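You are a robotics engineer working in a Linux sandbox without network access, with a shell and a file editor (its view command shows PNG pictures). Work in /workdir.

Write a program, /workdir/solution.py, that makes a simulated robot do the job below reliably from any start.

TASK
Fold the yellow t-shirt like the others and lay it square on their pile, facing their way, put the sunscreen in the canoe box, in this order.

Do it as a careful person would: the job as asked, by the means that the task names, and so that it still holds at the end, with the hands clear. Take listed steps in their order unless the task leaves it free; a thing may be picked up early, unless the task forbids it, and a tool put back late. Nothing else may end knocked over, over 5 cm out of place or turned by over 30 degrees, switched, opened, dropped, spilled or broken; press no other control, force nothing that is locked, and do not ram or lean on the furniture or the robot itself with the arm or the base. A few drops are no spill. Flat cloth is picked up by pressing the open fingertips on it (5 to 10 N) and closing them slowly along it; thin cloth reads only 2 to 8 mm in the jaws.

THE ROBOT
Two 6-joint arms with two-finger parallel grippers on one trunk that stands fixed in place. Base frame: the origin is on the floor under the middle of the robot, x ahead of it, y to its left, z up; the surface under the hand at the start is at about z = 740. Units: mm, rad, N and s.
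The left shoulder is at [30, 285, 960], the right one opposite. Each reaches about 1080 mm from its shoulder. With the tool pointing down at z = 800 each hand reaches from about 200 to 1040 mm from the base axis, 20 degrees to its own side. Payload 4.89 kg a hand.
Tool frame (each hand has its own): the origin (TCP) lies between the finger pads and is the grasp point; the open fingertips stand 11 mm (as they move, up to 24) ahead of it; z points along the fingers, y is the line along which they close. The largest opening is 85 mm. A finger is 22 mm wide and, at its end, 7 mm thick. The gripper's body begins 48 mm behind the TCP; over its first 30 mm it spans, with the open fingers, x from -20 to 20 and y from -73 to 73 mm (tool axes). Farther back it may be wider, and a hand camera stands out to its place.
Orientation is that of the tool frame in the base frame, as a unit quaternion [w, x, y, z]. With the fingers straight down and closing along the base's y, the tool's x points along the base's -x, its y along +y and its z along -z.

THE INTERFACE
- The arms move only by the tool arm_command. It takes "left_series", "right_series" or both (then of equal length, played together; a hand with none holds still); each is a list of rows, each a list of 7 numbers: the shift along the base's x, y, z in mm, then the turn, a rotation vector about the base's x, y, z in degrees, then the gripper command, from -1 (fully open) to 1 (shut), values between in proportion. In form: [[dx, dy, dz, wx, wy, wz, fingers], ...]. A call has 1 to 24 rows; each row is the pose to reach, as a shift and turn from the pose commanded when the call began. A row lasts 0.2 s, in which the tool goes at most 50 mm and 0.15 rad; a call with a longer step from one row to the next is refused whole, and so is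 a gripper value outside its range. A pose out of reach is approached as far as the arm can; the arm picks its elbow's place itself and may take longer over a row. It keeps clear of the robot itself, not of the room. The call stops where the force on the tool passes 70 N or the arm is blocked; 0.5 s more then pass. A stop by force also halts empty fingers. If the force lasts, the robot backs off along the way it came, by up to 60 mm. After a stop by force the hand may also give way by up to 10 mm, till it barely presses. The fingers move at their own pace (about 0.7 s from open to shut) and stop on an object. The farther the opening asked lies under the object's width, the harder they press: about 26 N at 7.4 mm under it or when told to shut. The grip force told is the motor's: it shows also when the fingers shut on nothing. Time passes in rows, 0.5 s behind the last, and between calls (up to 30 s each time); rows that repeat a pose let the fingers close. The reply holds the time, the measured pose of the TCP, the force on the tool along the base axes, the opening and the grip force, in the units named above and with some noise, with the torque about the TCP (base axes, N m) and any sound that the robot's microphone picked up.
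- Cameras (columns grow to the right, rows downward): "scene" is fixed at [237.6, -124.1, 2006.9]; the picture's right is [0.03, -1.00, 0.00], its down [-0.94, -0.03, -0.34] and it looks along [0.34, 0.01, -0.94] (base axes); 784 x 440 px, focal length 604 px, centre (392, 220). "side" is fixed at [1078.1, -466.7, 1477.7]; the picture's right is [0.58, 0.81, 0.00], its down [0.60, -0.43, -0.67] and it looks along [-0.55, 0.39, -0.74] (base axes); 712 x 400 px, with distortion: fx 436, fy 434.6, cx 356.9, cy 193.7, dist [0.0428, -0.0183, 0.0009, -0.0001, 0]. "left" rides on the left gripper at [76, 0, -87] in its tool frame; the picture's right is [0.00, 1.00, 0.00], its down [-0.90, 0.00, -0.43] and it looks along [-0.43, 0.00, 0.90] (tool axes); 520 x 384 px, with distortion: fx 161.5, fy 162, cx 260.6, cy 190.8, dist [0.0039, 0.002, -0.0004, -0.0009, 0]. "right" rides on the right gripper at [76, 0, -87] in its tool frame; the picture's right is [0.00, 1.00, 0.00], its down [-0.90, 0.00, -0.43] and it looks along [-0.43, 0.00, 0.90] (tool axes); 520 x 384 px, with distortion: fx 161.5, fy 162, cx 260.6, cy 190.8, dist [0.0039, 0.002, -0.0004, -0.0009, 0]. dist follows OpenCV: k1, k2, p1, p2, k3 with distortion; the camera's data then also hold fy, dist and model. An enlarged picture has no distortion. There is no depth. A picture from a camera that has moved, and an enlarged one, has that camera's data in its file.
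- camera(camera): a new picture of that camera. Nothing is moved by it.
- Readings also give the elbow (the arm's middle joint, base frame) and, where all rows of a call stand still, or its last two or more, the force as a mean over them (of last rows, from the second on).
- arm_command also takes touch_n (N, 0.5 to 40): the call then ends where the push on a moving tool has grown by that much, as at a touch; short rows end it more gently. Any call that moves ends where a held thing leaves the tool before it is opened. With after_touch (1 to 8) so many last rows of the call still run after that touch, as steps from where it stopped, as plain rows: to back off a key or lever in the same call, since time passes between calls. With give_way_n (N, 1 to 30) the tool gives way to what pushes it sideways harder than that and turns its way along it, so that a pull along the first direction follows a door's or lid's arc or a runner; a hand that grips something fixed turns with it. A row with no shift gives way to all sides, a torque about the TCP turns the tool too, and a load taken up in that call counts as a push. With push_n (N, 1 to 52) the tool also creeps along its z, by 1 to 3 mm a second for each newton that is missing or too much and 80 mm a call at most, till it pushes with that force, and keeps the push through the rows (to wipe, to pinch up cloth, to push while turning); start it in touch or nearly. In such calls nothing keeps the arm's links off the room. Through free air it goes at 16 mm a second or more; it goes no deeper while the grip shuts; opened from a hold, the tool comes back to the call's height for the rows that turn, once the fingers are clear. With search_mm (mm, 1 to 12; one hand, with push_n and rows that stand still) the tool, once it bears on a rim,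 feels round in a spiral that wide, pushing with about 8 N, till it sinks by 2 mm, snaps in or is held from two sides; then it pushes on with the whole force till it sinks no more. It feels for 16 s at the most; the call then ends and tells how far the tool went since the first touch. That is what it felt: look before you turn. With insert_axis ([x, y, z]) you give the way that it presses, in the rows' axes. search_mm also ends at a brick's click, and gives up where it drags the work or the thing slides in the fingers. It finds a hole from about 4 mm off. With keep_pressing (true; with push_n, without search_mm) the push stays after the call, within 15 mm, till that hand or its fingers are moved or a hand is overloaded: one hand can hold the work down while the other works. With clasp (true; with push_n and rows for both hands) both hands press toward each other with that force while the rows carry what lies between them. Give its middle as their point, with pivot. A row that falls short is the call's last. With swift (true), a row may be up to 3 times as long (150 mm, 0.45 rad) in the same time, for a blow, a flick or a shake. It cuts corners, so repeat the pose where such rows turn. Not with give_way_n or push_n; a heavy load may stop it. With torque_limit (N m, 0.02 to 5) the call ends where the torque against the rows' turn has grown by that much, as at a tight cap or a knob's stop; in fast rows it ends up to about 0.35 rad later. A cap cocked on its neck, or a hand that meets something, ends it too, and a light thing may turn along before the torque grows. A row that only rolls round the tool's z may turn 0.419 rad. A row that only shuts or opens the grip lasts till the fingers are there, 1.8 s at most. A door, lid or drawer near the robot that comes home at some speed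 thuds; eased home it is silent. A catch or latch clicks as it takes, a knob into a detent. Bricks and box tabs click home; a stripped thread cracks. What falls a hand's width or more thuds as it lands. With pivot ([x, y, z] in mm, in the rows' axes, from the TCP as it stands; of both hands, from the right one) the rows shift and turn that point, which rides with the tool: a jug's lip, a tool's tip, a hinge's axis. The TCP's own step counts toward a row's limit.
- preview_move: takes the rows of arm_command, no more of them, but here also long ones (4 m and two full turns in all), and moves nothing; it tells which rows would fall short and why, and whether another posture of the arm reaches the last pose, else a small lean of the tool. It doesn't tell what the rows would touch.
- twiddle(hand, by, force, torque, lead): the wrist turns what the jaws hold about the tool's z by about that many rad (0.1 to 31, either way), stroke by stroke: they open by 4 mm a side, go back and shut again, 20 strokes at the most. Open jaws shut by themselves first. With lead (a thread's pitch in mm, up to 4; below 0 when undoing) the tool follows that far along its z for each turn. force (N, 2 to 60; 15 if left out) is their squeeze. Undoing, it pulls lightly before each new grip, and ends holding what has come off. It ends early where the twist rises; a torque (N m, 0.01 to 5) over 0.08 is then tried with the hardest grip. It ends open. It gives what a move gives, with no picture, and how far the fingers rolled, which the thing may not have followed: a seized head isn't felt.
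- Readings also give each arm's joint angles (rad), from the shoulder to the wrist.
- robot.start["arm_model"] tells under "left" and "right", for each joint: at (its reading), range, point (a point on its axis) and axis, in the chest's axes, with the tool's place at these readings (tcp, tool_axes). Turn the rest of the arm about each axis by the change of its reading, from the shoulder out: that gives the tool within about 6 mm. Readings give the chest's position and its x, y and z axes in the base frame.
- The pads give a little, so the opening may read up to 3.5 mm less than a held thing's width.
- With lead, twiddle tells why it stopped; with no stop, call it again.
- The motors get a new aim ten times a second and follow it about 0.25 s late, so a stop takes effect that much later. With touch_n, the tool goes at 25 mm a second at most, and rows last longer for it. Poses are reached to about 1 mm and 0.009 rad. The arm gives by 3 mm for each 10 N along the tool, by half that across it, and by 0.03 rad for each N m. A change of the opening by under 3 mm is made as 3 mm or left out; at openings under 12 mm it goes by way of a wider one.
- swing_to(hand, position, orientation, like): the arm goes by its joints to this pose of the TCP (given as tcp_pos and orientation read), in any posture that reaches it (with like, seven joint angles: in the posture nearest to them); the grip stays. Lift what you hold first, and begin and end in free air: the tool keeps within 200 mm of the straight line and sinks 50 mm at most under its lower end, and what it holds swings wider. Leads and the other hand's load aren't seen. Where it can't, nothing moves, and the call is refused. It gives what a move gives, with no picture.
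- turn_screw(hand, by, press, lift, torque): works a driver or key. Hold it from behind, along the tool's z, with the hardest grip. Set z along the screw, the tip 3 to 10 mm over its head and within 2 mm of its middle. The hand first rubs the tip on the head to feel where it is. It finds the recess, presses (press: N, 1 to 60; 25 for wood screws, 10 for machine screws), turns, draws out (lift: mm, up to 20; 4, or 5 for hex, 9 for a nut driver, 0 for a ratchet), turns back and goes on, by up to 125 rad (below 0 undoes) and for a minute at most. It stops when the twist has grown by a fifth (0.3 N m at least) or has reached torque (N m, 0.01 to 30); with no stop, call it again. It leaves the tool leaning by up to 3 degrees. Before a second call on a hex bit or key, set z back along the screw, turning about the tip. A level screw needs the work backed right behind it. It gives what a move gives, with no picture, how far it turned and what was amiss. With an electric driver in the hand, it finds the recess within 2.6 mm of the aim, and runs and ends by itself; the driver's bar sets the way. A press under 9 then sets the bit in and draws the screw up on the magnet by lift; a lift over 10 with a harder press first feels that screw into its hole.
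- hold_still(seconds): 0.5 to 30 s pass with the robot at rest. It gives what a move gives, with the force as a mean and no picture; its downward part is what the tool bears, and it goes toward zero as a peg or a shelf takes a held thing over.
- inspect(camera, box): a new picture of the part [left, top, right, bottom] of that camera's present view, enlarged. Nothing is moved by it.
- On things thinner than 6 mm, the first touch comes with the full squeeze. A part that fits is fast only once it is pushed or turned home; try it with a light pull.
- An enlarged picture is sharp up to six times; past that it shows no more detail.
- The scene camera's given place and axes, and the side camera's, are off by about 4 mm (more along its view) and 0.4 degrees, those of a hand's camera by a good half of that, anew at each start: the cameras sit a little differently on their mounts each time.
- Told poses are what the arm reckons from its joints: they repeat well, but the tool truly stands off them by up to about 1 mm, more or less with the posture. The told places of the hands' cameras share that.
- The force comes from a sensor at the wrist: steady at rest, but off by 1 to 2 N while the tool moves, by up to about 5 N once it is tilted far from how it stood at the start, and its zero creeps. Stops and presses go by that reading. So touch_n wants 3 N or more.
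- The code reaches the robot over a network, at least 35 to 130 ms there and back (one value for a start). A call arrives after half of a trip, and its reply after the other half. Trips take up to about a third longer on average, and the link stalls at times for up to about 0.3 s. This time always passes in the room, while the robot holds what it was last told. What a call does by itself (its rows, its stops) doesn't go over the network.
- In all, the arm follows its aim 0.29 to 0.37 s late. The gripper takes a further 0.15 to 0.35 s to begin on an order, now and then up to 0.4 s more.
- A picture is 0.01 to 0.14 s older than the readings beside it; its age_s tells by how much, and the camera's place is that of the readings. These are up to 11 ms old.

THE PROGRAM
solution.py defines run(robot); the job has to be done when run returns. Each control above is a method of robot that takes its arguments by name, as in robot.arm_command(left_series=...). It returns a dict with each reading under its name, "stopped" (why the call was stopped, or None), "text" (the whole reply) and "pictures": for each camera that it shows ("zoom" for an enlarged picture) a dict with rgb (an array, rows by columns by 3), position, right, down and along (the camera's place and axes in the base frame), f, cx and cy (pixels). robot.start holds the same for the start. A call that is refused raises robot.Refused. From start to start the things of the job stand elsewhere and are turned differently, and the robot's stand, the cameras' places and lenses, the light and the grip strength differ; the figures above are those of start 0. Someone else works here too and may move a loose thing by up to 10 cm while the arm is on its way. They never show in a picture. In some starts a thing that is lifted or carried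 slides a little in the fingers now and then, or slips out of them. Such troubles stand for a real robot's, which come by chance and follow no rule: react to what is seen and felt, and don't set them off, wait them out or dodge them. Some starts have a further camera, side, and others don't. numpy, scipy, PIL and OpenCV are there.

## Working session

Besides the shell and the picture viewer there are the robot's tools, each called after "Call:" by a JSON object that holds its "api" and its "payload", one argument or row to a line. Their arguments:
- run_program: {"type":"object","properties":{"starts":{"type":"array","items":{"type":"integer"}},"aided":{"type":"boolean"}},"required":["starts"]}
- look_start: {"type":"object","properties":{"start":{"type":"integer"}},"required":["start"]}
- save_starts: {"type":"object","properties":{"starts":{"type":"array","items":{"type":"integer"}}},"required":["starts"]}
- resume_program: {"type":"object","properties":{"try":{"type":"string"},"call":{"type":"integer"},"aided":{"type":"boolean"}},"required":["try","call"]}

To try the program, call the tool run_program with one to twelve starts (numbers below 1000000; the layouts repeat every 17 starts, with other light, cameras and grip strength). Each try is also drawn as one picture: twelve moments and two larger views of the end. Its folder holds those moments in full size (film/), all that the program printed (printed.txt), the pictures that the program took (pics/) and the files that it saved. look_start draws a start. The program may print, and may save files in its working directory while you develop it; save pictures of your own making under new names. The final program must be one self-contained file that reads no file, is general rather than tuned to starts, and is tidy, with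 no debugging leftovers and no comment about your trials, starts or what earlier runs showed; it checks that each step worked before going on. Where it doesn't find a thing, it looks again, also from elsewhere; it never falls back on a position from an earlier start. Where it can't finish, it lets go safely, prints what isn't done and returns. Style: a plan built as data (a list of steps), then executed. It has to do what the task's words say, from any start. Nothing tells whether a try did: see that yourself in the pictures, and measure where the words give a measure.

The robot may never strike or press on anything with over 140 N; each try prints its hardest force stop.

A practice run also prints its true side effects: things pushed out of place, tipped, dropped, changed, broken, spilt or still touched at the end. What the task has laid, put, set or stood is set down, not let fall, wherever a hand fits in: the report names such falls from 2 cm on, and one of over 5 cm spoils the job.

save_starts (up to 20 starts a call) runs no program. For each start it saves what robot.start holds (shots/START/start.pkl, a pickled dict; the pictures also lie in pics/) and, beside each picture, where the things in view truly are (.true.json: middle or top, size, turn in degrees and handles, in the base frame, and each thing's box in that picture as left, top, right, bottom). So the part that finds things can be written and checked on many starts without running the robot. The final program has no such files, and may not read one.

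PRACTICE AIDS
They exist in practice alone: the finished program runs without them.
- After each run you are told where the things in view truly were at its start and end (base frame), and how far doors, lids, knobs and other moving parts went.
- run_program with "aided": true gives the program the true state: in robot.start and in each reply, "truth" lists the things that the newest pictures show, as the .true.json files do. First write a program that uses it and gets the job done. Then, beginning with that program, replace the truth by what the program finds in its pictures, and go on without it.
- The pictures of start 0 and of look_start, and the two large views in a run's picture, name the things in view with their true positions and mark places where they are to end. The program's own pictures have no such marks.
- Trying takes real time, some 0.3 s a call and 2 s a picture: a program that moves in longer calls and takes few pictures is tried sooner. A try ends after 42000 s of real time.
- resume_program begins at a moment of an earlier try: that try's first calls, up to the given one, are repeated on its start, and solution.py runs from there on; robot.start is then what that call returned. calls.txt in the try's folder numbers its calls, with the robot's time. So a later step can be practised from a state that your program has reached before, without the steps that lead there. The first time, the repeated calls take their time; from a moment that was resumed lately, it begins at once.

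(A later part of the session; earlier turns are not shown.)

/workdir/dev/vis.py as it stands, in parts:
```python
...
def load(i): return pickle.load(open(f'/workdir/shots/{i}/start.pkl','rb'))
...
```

View /tmp/s1.png

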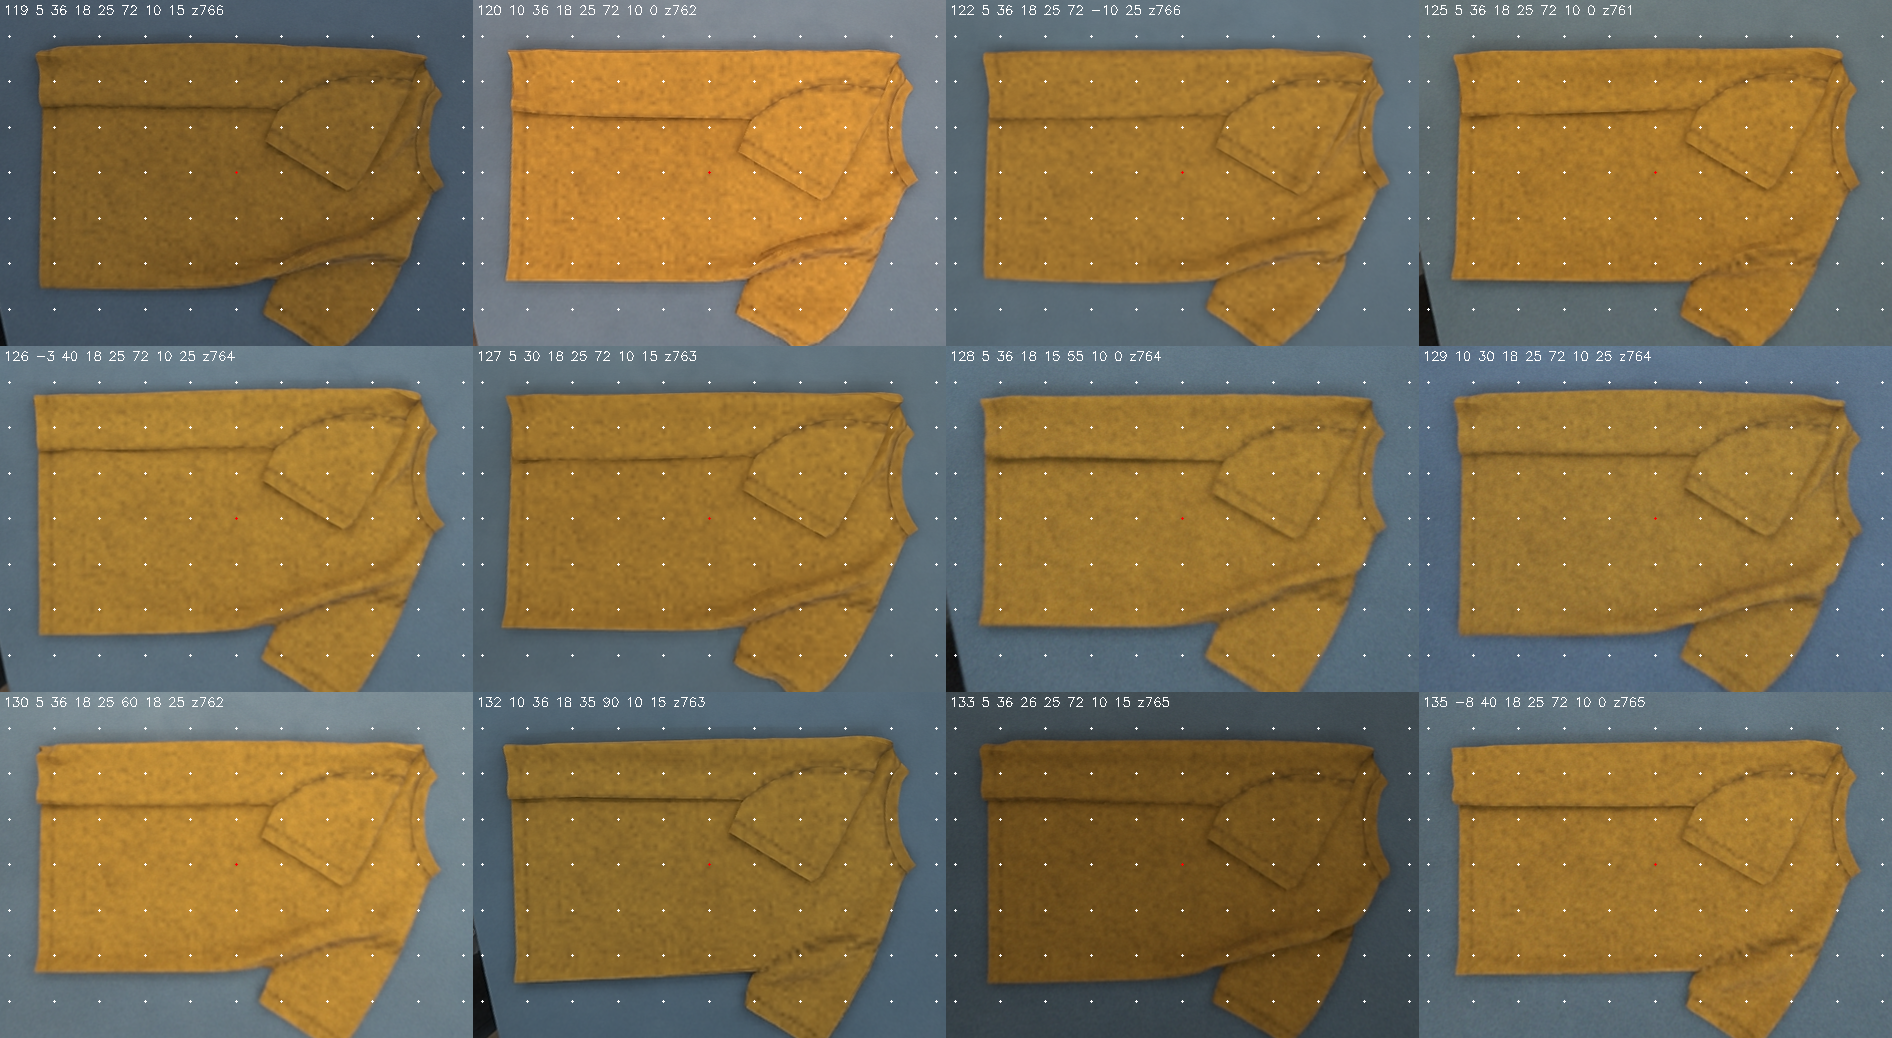

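View /tmp/s2.png

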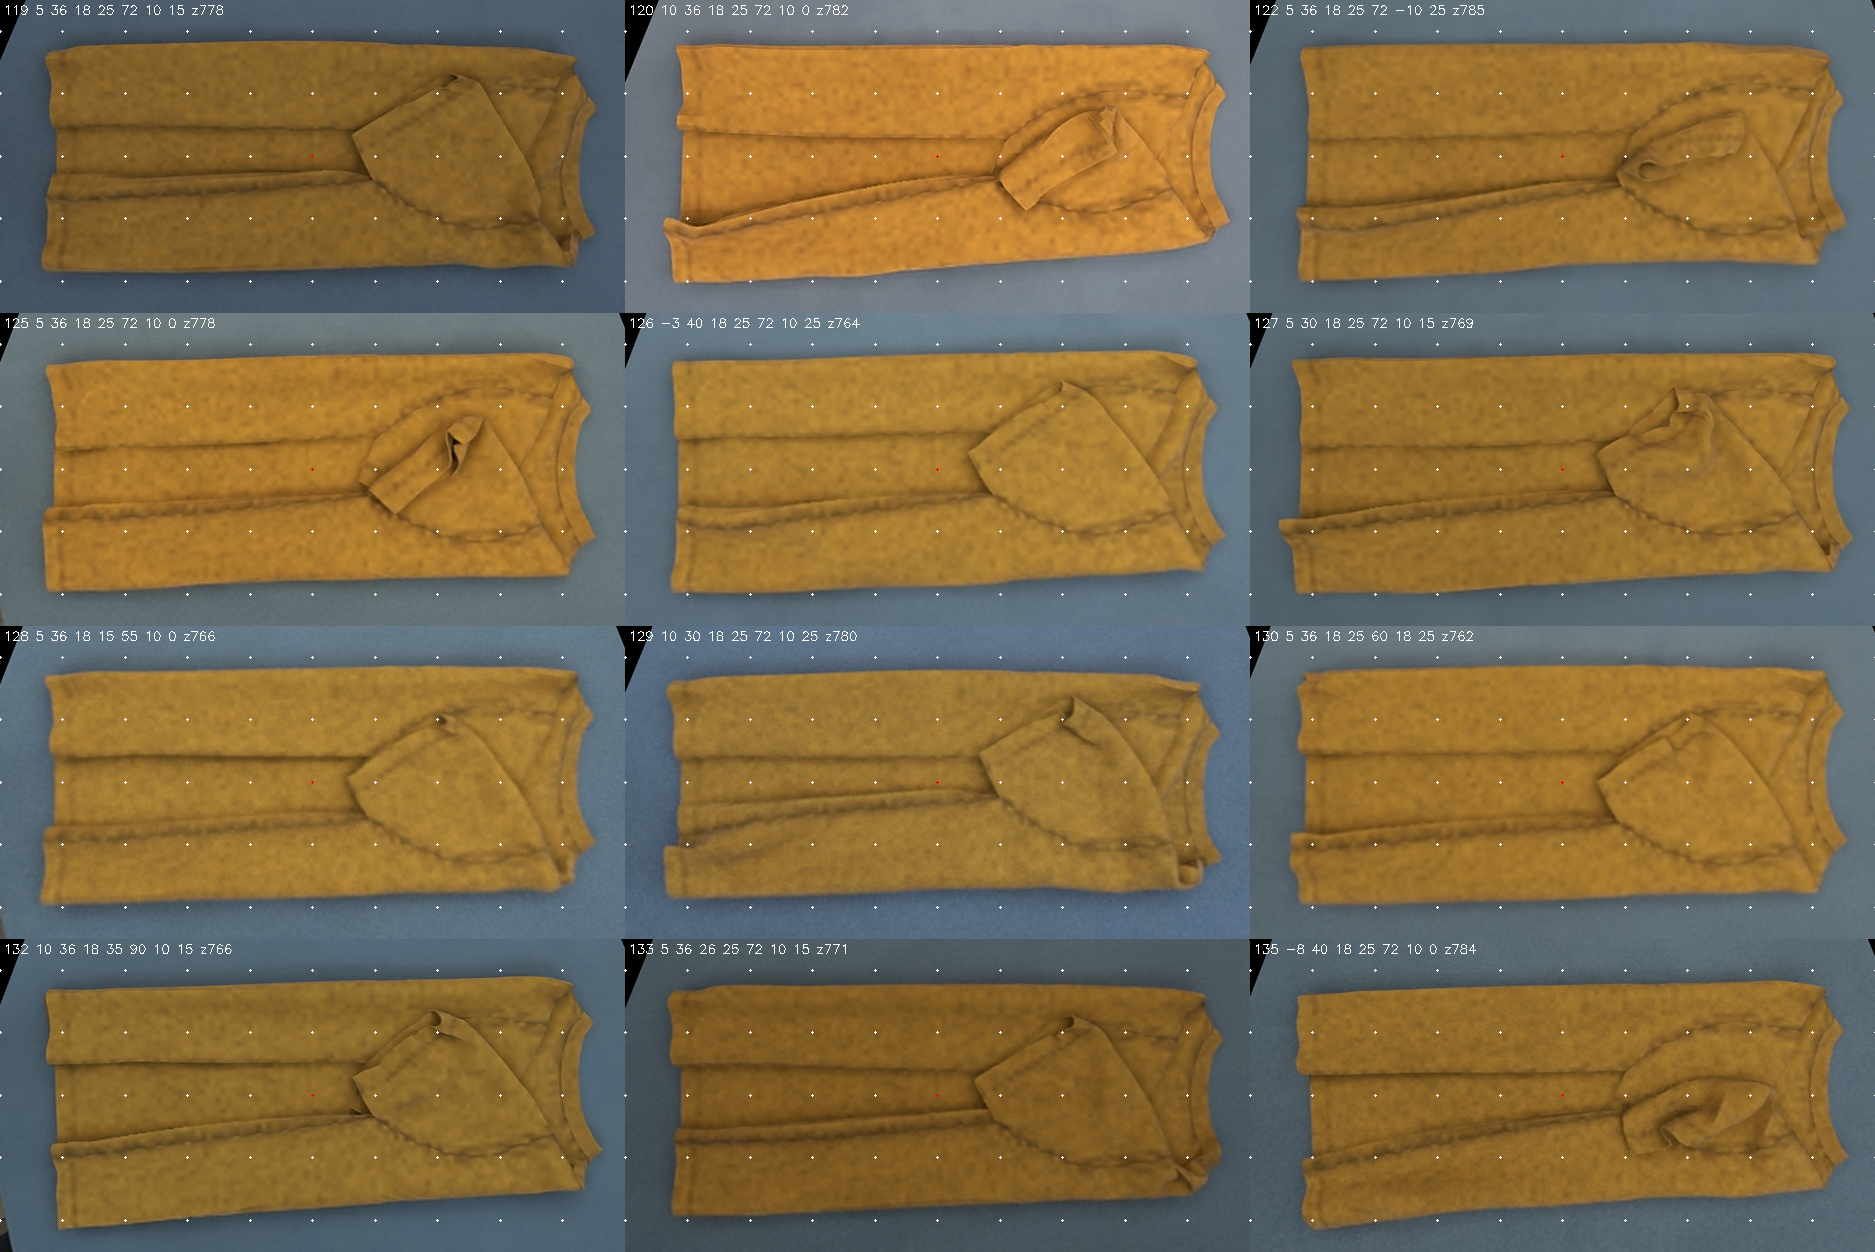

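View /tmp/s3.png

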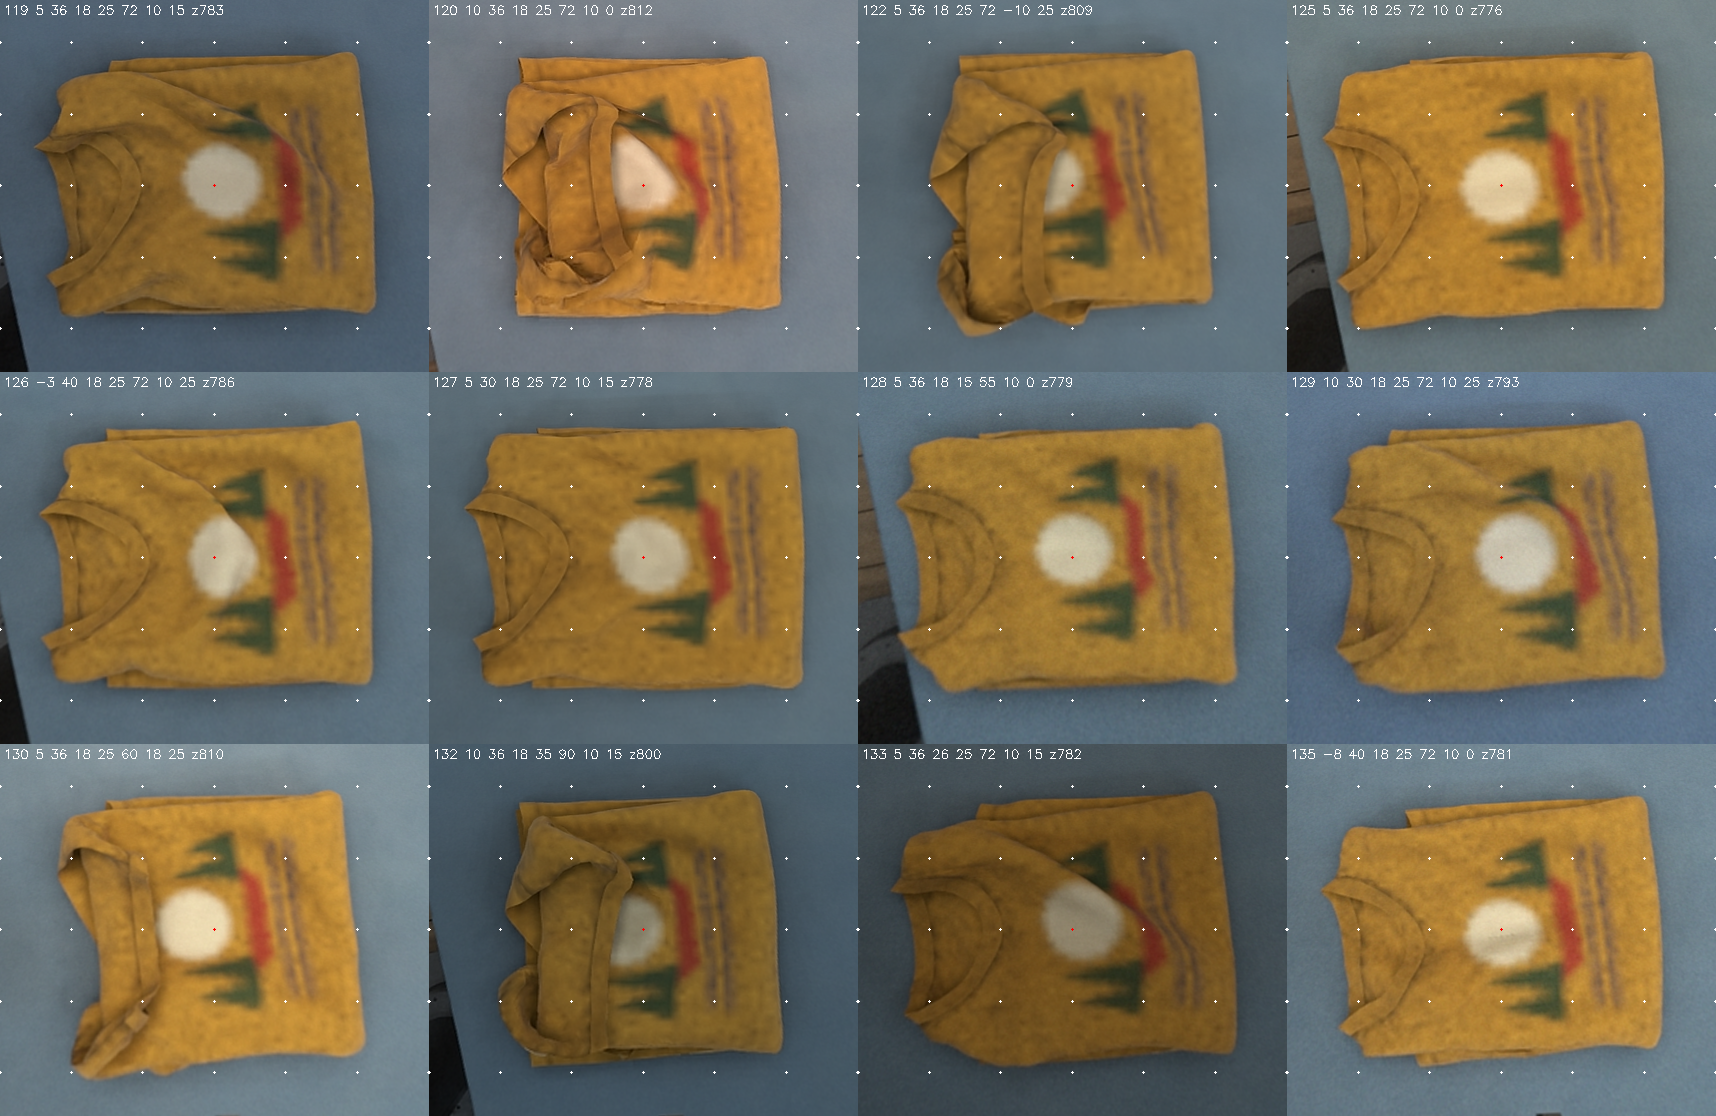

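View /tmp/s4.png

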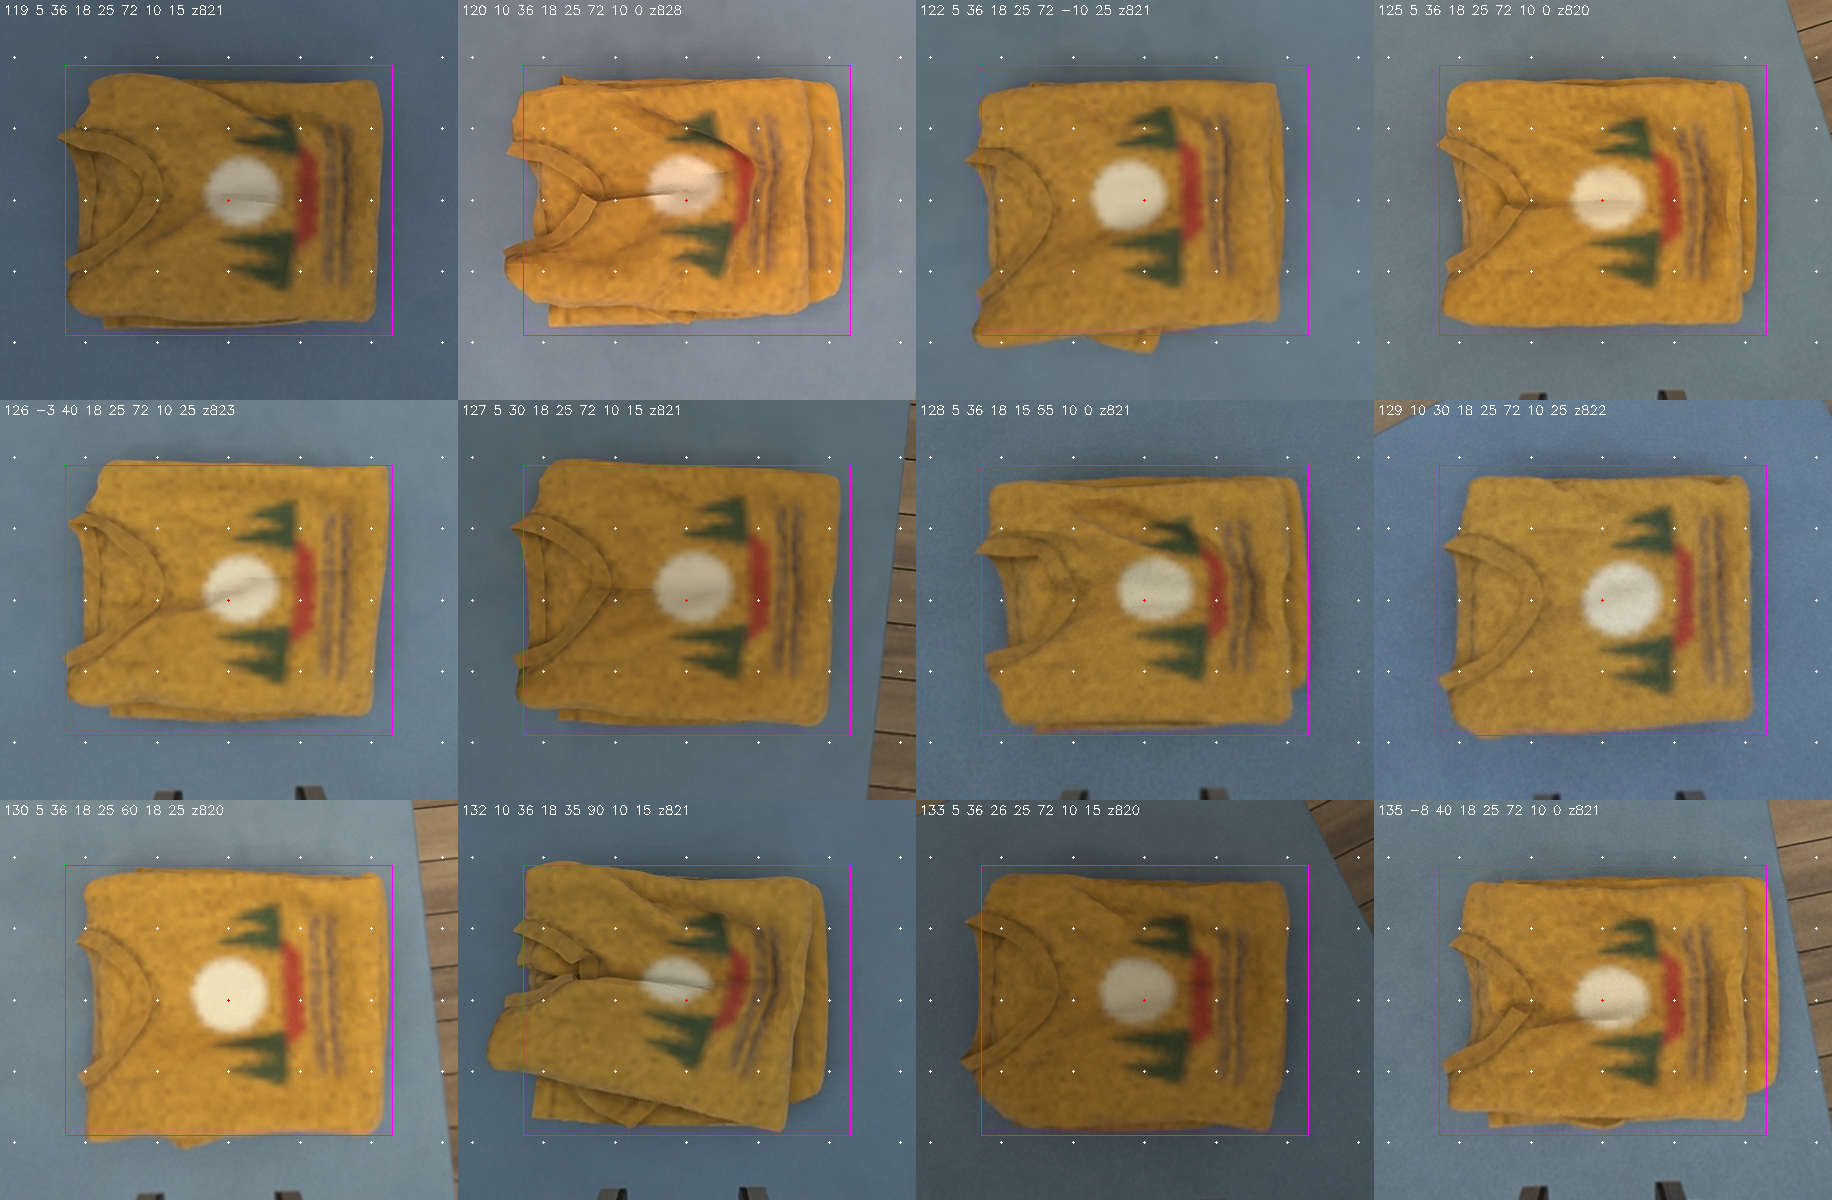

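```bash
cd /workdir; cat dev/mid.py; ls runs/015_start126/film; for s in 119 120 122 125 126 127 128 129 130 132 133 135; do echo -n "$s: "; grep -A14 "STEP turn_over" runs/015_start$s/log.txt | grep -E "^  t=" | tail -4 | awk '{printf "%s ",$1}'; ls runs/015_start$s/film | sed -n 3,5p | tr '\n' ' '; echo; done; python - <<'E'
import json
L=json.load(open('/workdir/dev/layouts.json'))
for i,v in L.items(): print(i,{k:(x['centre'][:2],x.get('yaw')) for k,x in v.items() if isinstance(x,dict) and 'centre' in x})
E
```

```text
"""film frames that fall inside a carry of a step: python dev/mid.py RUN step"""
import sys,glob,re
for d in sorted(glob.glob(f'/workdir/runs/{sys.argv[1]}_start*')):
    L=open(d+'/log.txt').read().split('STEP '+sys.argv[2])[1].split('STEP')[0].splitlines()
    T=[(float(re.search(r't=([\d.]+)',l)[1]),l) for l in L if l.startswith('  t=')]
    print(d[-3:],'carry',T[-3][0],T[-2][0],T[-1][0],re.findall(r'w[\d.]+ g\d+',T[-2][1]),[f.split('/')[-1] for f in sorted(glob.glob(d+'/film/*s.png')) if T[-3][0]-.5<=int(re.search(r'_(\d+)s',f[-12:])[1])<=T[-2][0]+.6])
00_0s.png
01_13s.png
02_25s.png
03_50s.png
04_66s.png
05_82s.png
06_95s.png
07_108s.png
08_122s.png
09_146s.png
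10_167s.png
11_183s.png
119: t=36.1 t=43.5 t=50.6 t=53.6 02_33s.png 03_49s.png 04_66s.png 
120: t=37.8 t=44.8 t=51.7 t=54.4 02_35s.png 03_58s.png 04_74s.png 
122: t=34.7 t=41.8 t=48.7 t=50.8 02_32s.png 03_55s.png 04_71s.png 
125: t=34.6 t=41.8 t=48.8 t=51.6 02_32s.png 03_56s.png 04_68s.png 
126: t=37.0 t=44.1 t=51.2 t=54.0 02_25s.png 03_50s.png 04_66s.png 
127: t=36.1 t=43.3 t=50.4 t=53.1 02_42s.png 03_57s.png 04_71s.png 
128: t=35.4 t=42.5 t=49.5 t=52.3 02_32s.png 03_57s.png 04_70s.png 
129: t=35.2 t=42.2 t=49.1 t=51.8 02_24s.png 03_48s.png 04_64s.png 
130: t=29.2 t=36.3 t=43.1 t=45.8 02_29s.png 03_42s.png 04_58s.png 
132: t=35.6 t=42.6 t=49.4 t=52.4 02_28s.png 03_48s.png 04_65s.png 
133: t=35.3 t=38.0 t=44.9 t=51.9 02_38s.png 03_51s.png 04_66s.png 
135: t=32.3 t=39.2 t=46.1 t=48.9 02_38s.png 03_60s.png 04_76s.png 
0 {'shirt': ([712.0, 75.0], None), 'pile': ([720.0, 508.0], 103.0), 'box': ([642.0, -328.0], 67.0), 'bottle': ([809.0, -384.0], 96.0)}
1 {'shirt': ([757.0, 36.0], None), 'pile': ([827.0, 484.0], 98.0), 'box': ([640.0, -336.0], 116.0), 'bottle': ([861.0, -320.0], 175.0)}
2 {'shirt': ([623.0, 131.0], None), 'pile': ([732.0, 560.0], 109.0), 'box': ([648.0, -282.0], 84.0), 'bottle': ([871.0, -297.0], -50.0)}
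3 {'shirt': ([680.0, 74.0], None), 'pile': ([666.0, 519.0], 98.0), 'box': ([583.0, -265.0], 168.0), 'bottle': ([845.0, -298.0], -3.0)}
4 {'shirt': ([677.0, 131.0], None), 'pile': ([686.0, 573.0], 77.0), 'box': ([640.0, -203.0], 79.0), 'bottle': ([798.0, -317.0], -120.0)}
5 {'shirt': ([761.0, 128.0], None), 'pile': ([823.0, 571.0], 84.0), 'box': ([749.0, -275.0], 82.0), 'bottle': ([857.0, -145.0], 126.0)}
6 {'shirt': ([782.0, 145.0], None), 'pile': ([846.0, 557.0], 72.0), 'box': ([793.0, -311.0], 137.0), 'bottle': ([866.0, -50.0], -96.0)}
7 {'shirt': ([711.0, 76.0], None), 'pile': ([749.0, 481.0], 89.0), 'box': ([722.0, -338.0], 57.0), 'bottle': ([862.0, -310.0], 86.0)}
8 {'shirt': ([659.0, 127.0], None), 'pile': ([775.0, 550.0], 96.0), 'box': ([642.0, -264.0], 53.0), 'bottle': ([814.0, -218.0], -75.0)}
9 {'shirt': ([782.0, 145.0], None), 'pile': ([759.0, 538.0], 76.0), 'box': ([702.0, -264.0], 80.0), 'bottle': ([878.0, -295.0], 168.0)}
10 {'shirt': ([701.0, 140.0], None), 'pile': ([708.0, 589.0], 62.0), 'box': ([686.0, -182.0], 99.0), 'bottle': ([830.0, -222.0], 8.0)}
11 {'shirt': ([682.0, 145.0], None), 'pile': ([769.0, 512.0], 84.0), 'box': ([643.0, -234.0], 78.0), 'bottle': ([885.0, -176.0], 127.0)}
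12 {'shirt': ([752.0, 120.0], None), 'pile': ([749.0, 552.0], 81.0), 'box': ([782.0, -200.0], 93.0), 'bottle': ([898.0, -146.0], -101.0)}
13 {'shirt': ([721.0, 121.0], None), 'pile': ([775.0, 541.0], 86.0), 'box': ([713.0, -243.0], 86.0), 'bottle': ([915.0, -194.0], 93.0)}
14 {'shirt': ([621.0, 131.0], None), 'pile': ([751.0, 578.0], 63.0), 'box': ([562.0, -265.0], 116.0), 'bottle': ([790.0, -114.0], 151.0)}
15 {'shirt': ([778.0, 130.0], None), 'pile': ([742.0, 559.0], 103.0), 'box': ([928.0, -329.0], 95.0), 'bottle': ([800.0, -82.0], 87.0)}
16 {'shirt': ([634.0, 132.0], None), 'pile': ([774.0, 521.0], 79.0), 'box': ([673.0, -278.0], 109.0), 'bottle': ([864.0, -102.0], -129.0)}
```

```bash
cd /workdir; python - <<'E'
import cv2,numpy as np
fs=['127/film/02_42s','135/film/02_38s','130/film/03_42s','129/film/03_48s']
ims=[cv2.imread('runs/015_start'+f+'.png') for f in fs]
print([i.shape for i in ims])
ims=[cv2.resize(i,(800,int(800*i.shape[0]/i.shape[1]))) for i in ims]
cv2.imwrite('/tmp/a.png',np.vstack([np.hstack(ims[:2]),np.hstack(ims[2:])]))
E
```

```text
[(400, 640, 3), (400, 640, 3), (400, 640, 3), (400, 640, 3)]
```

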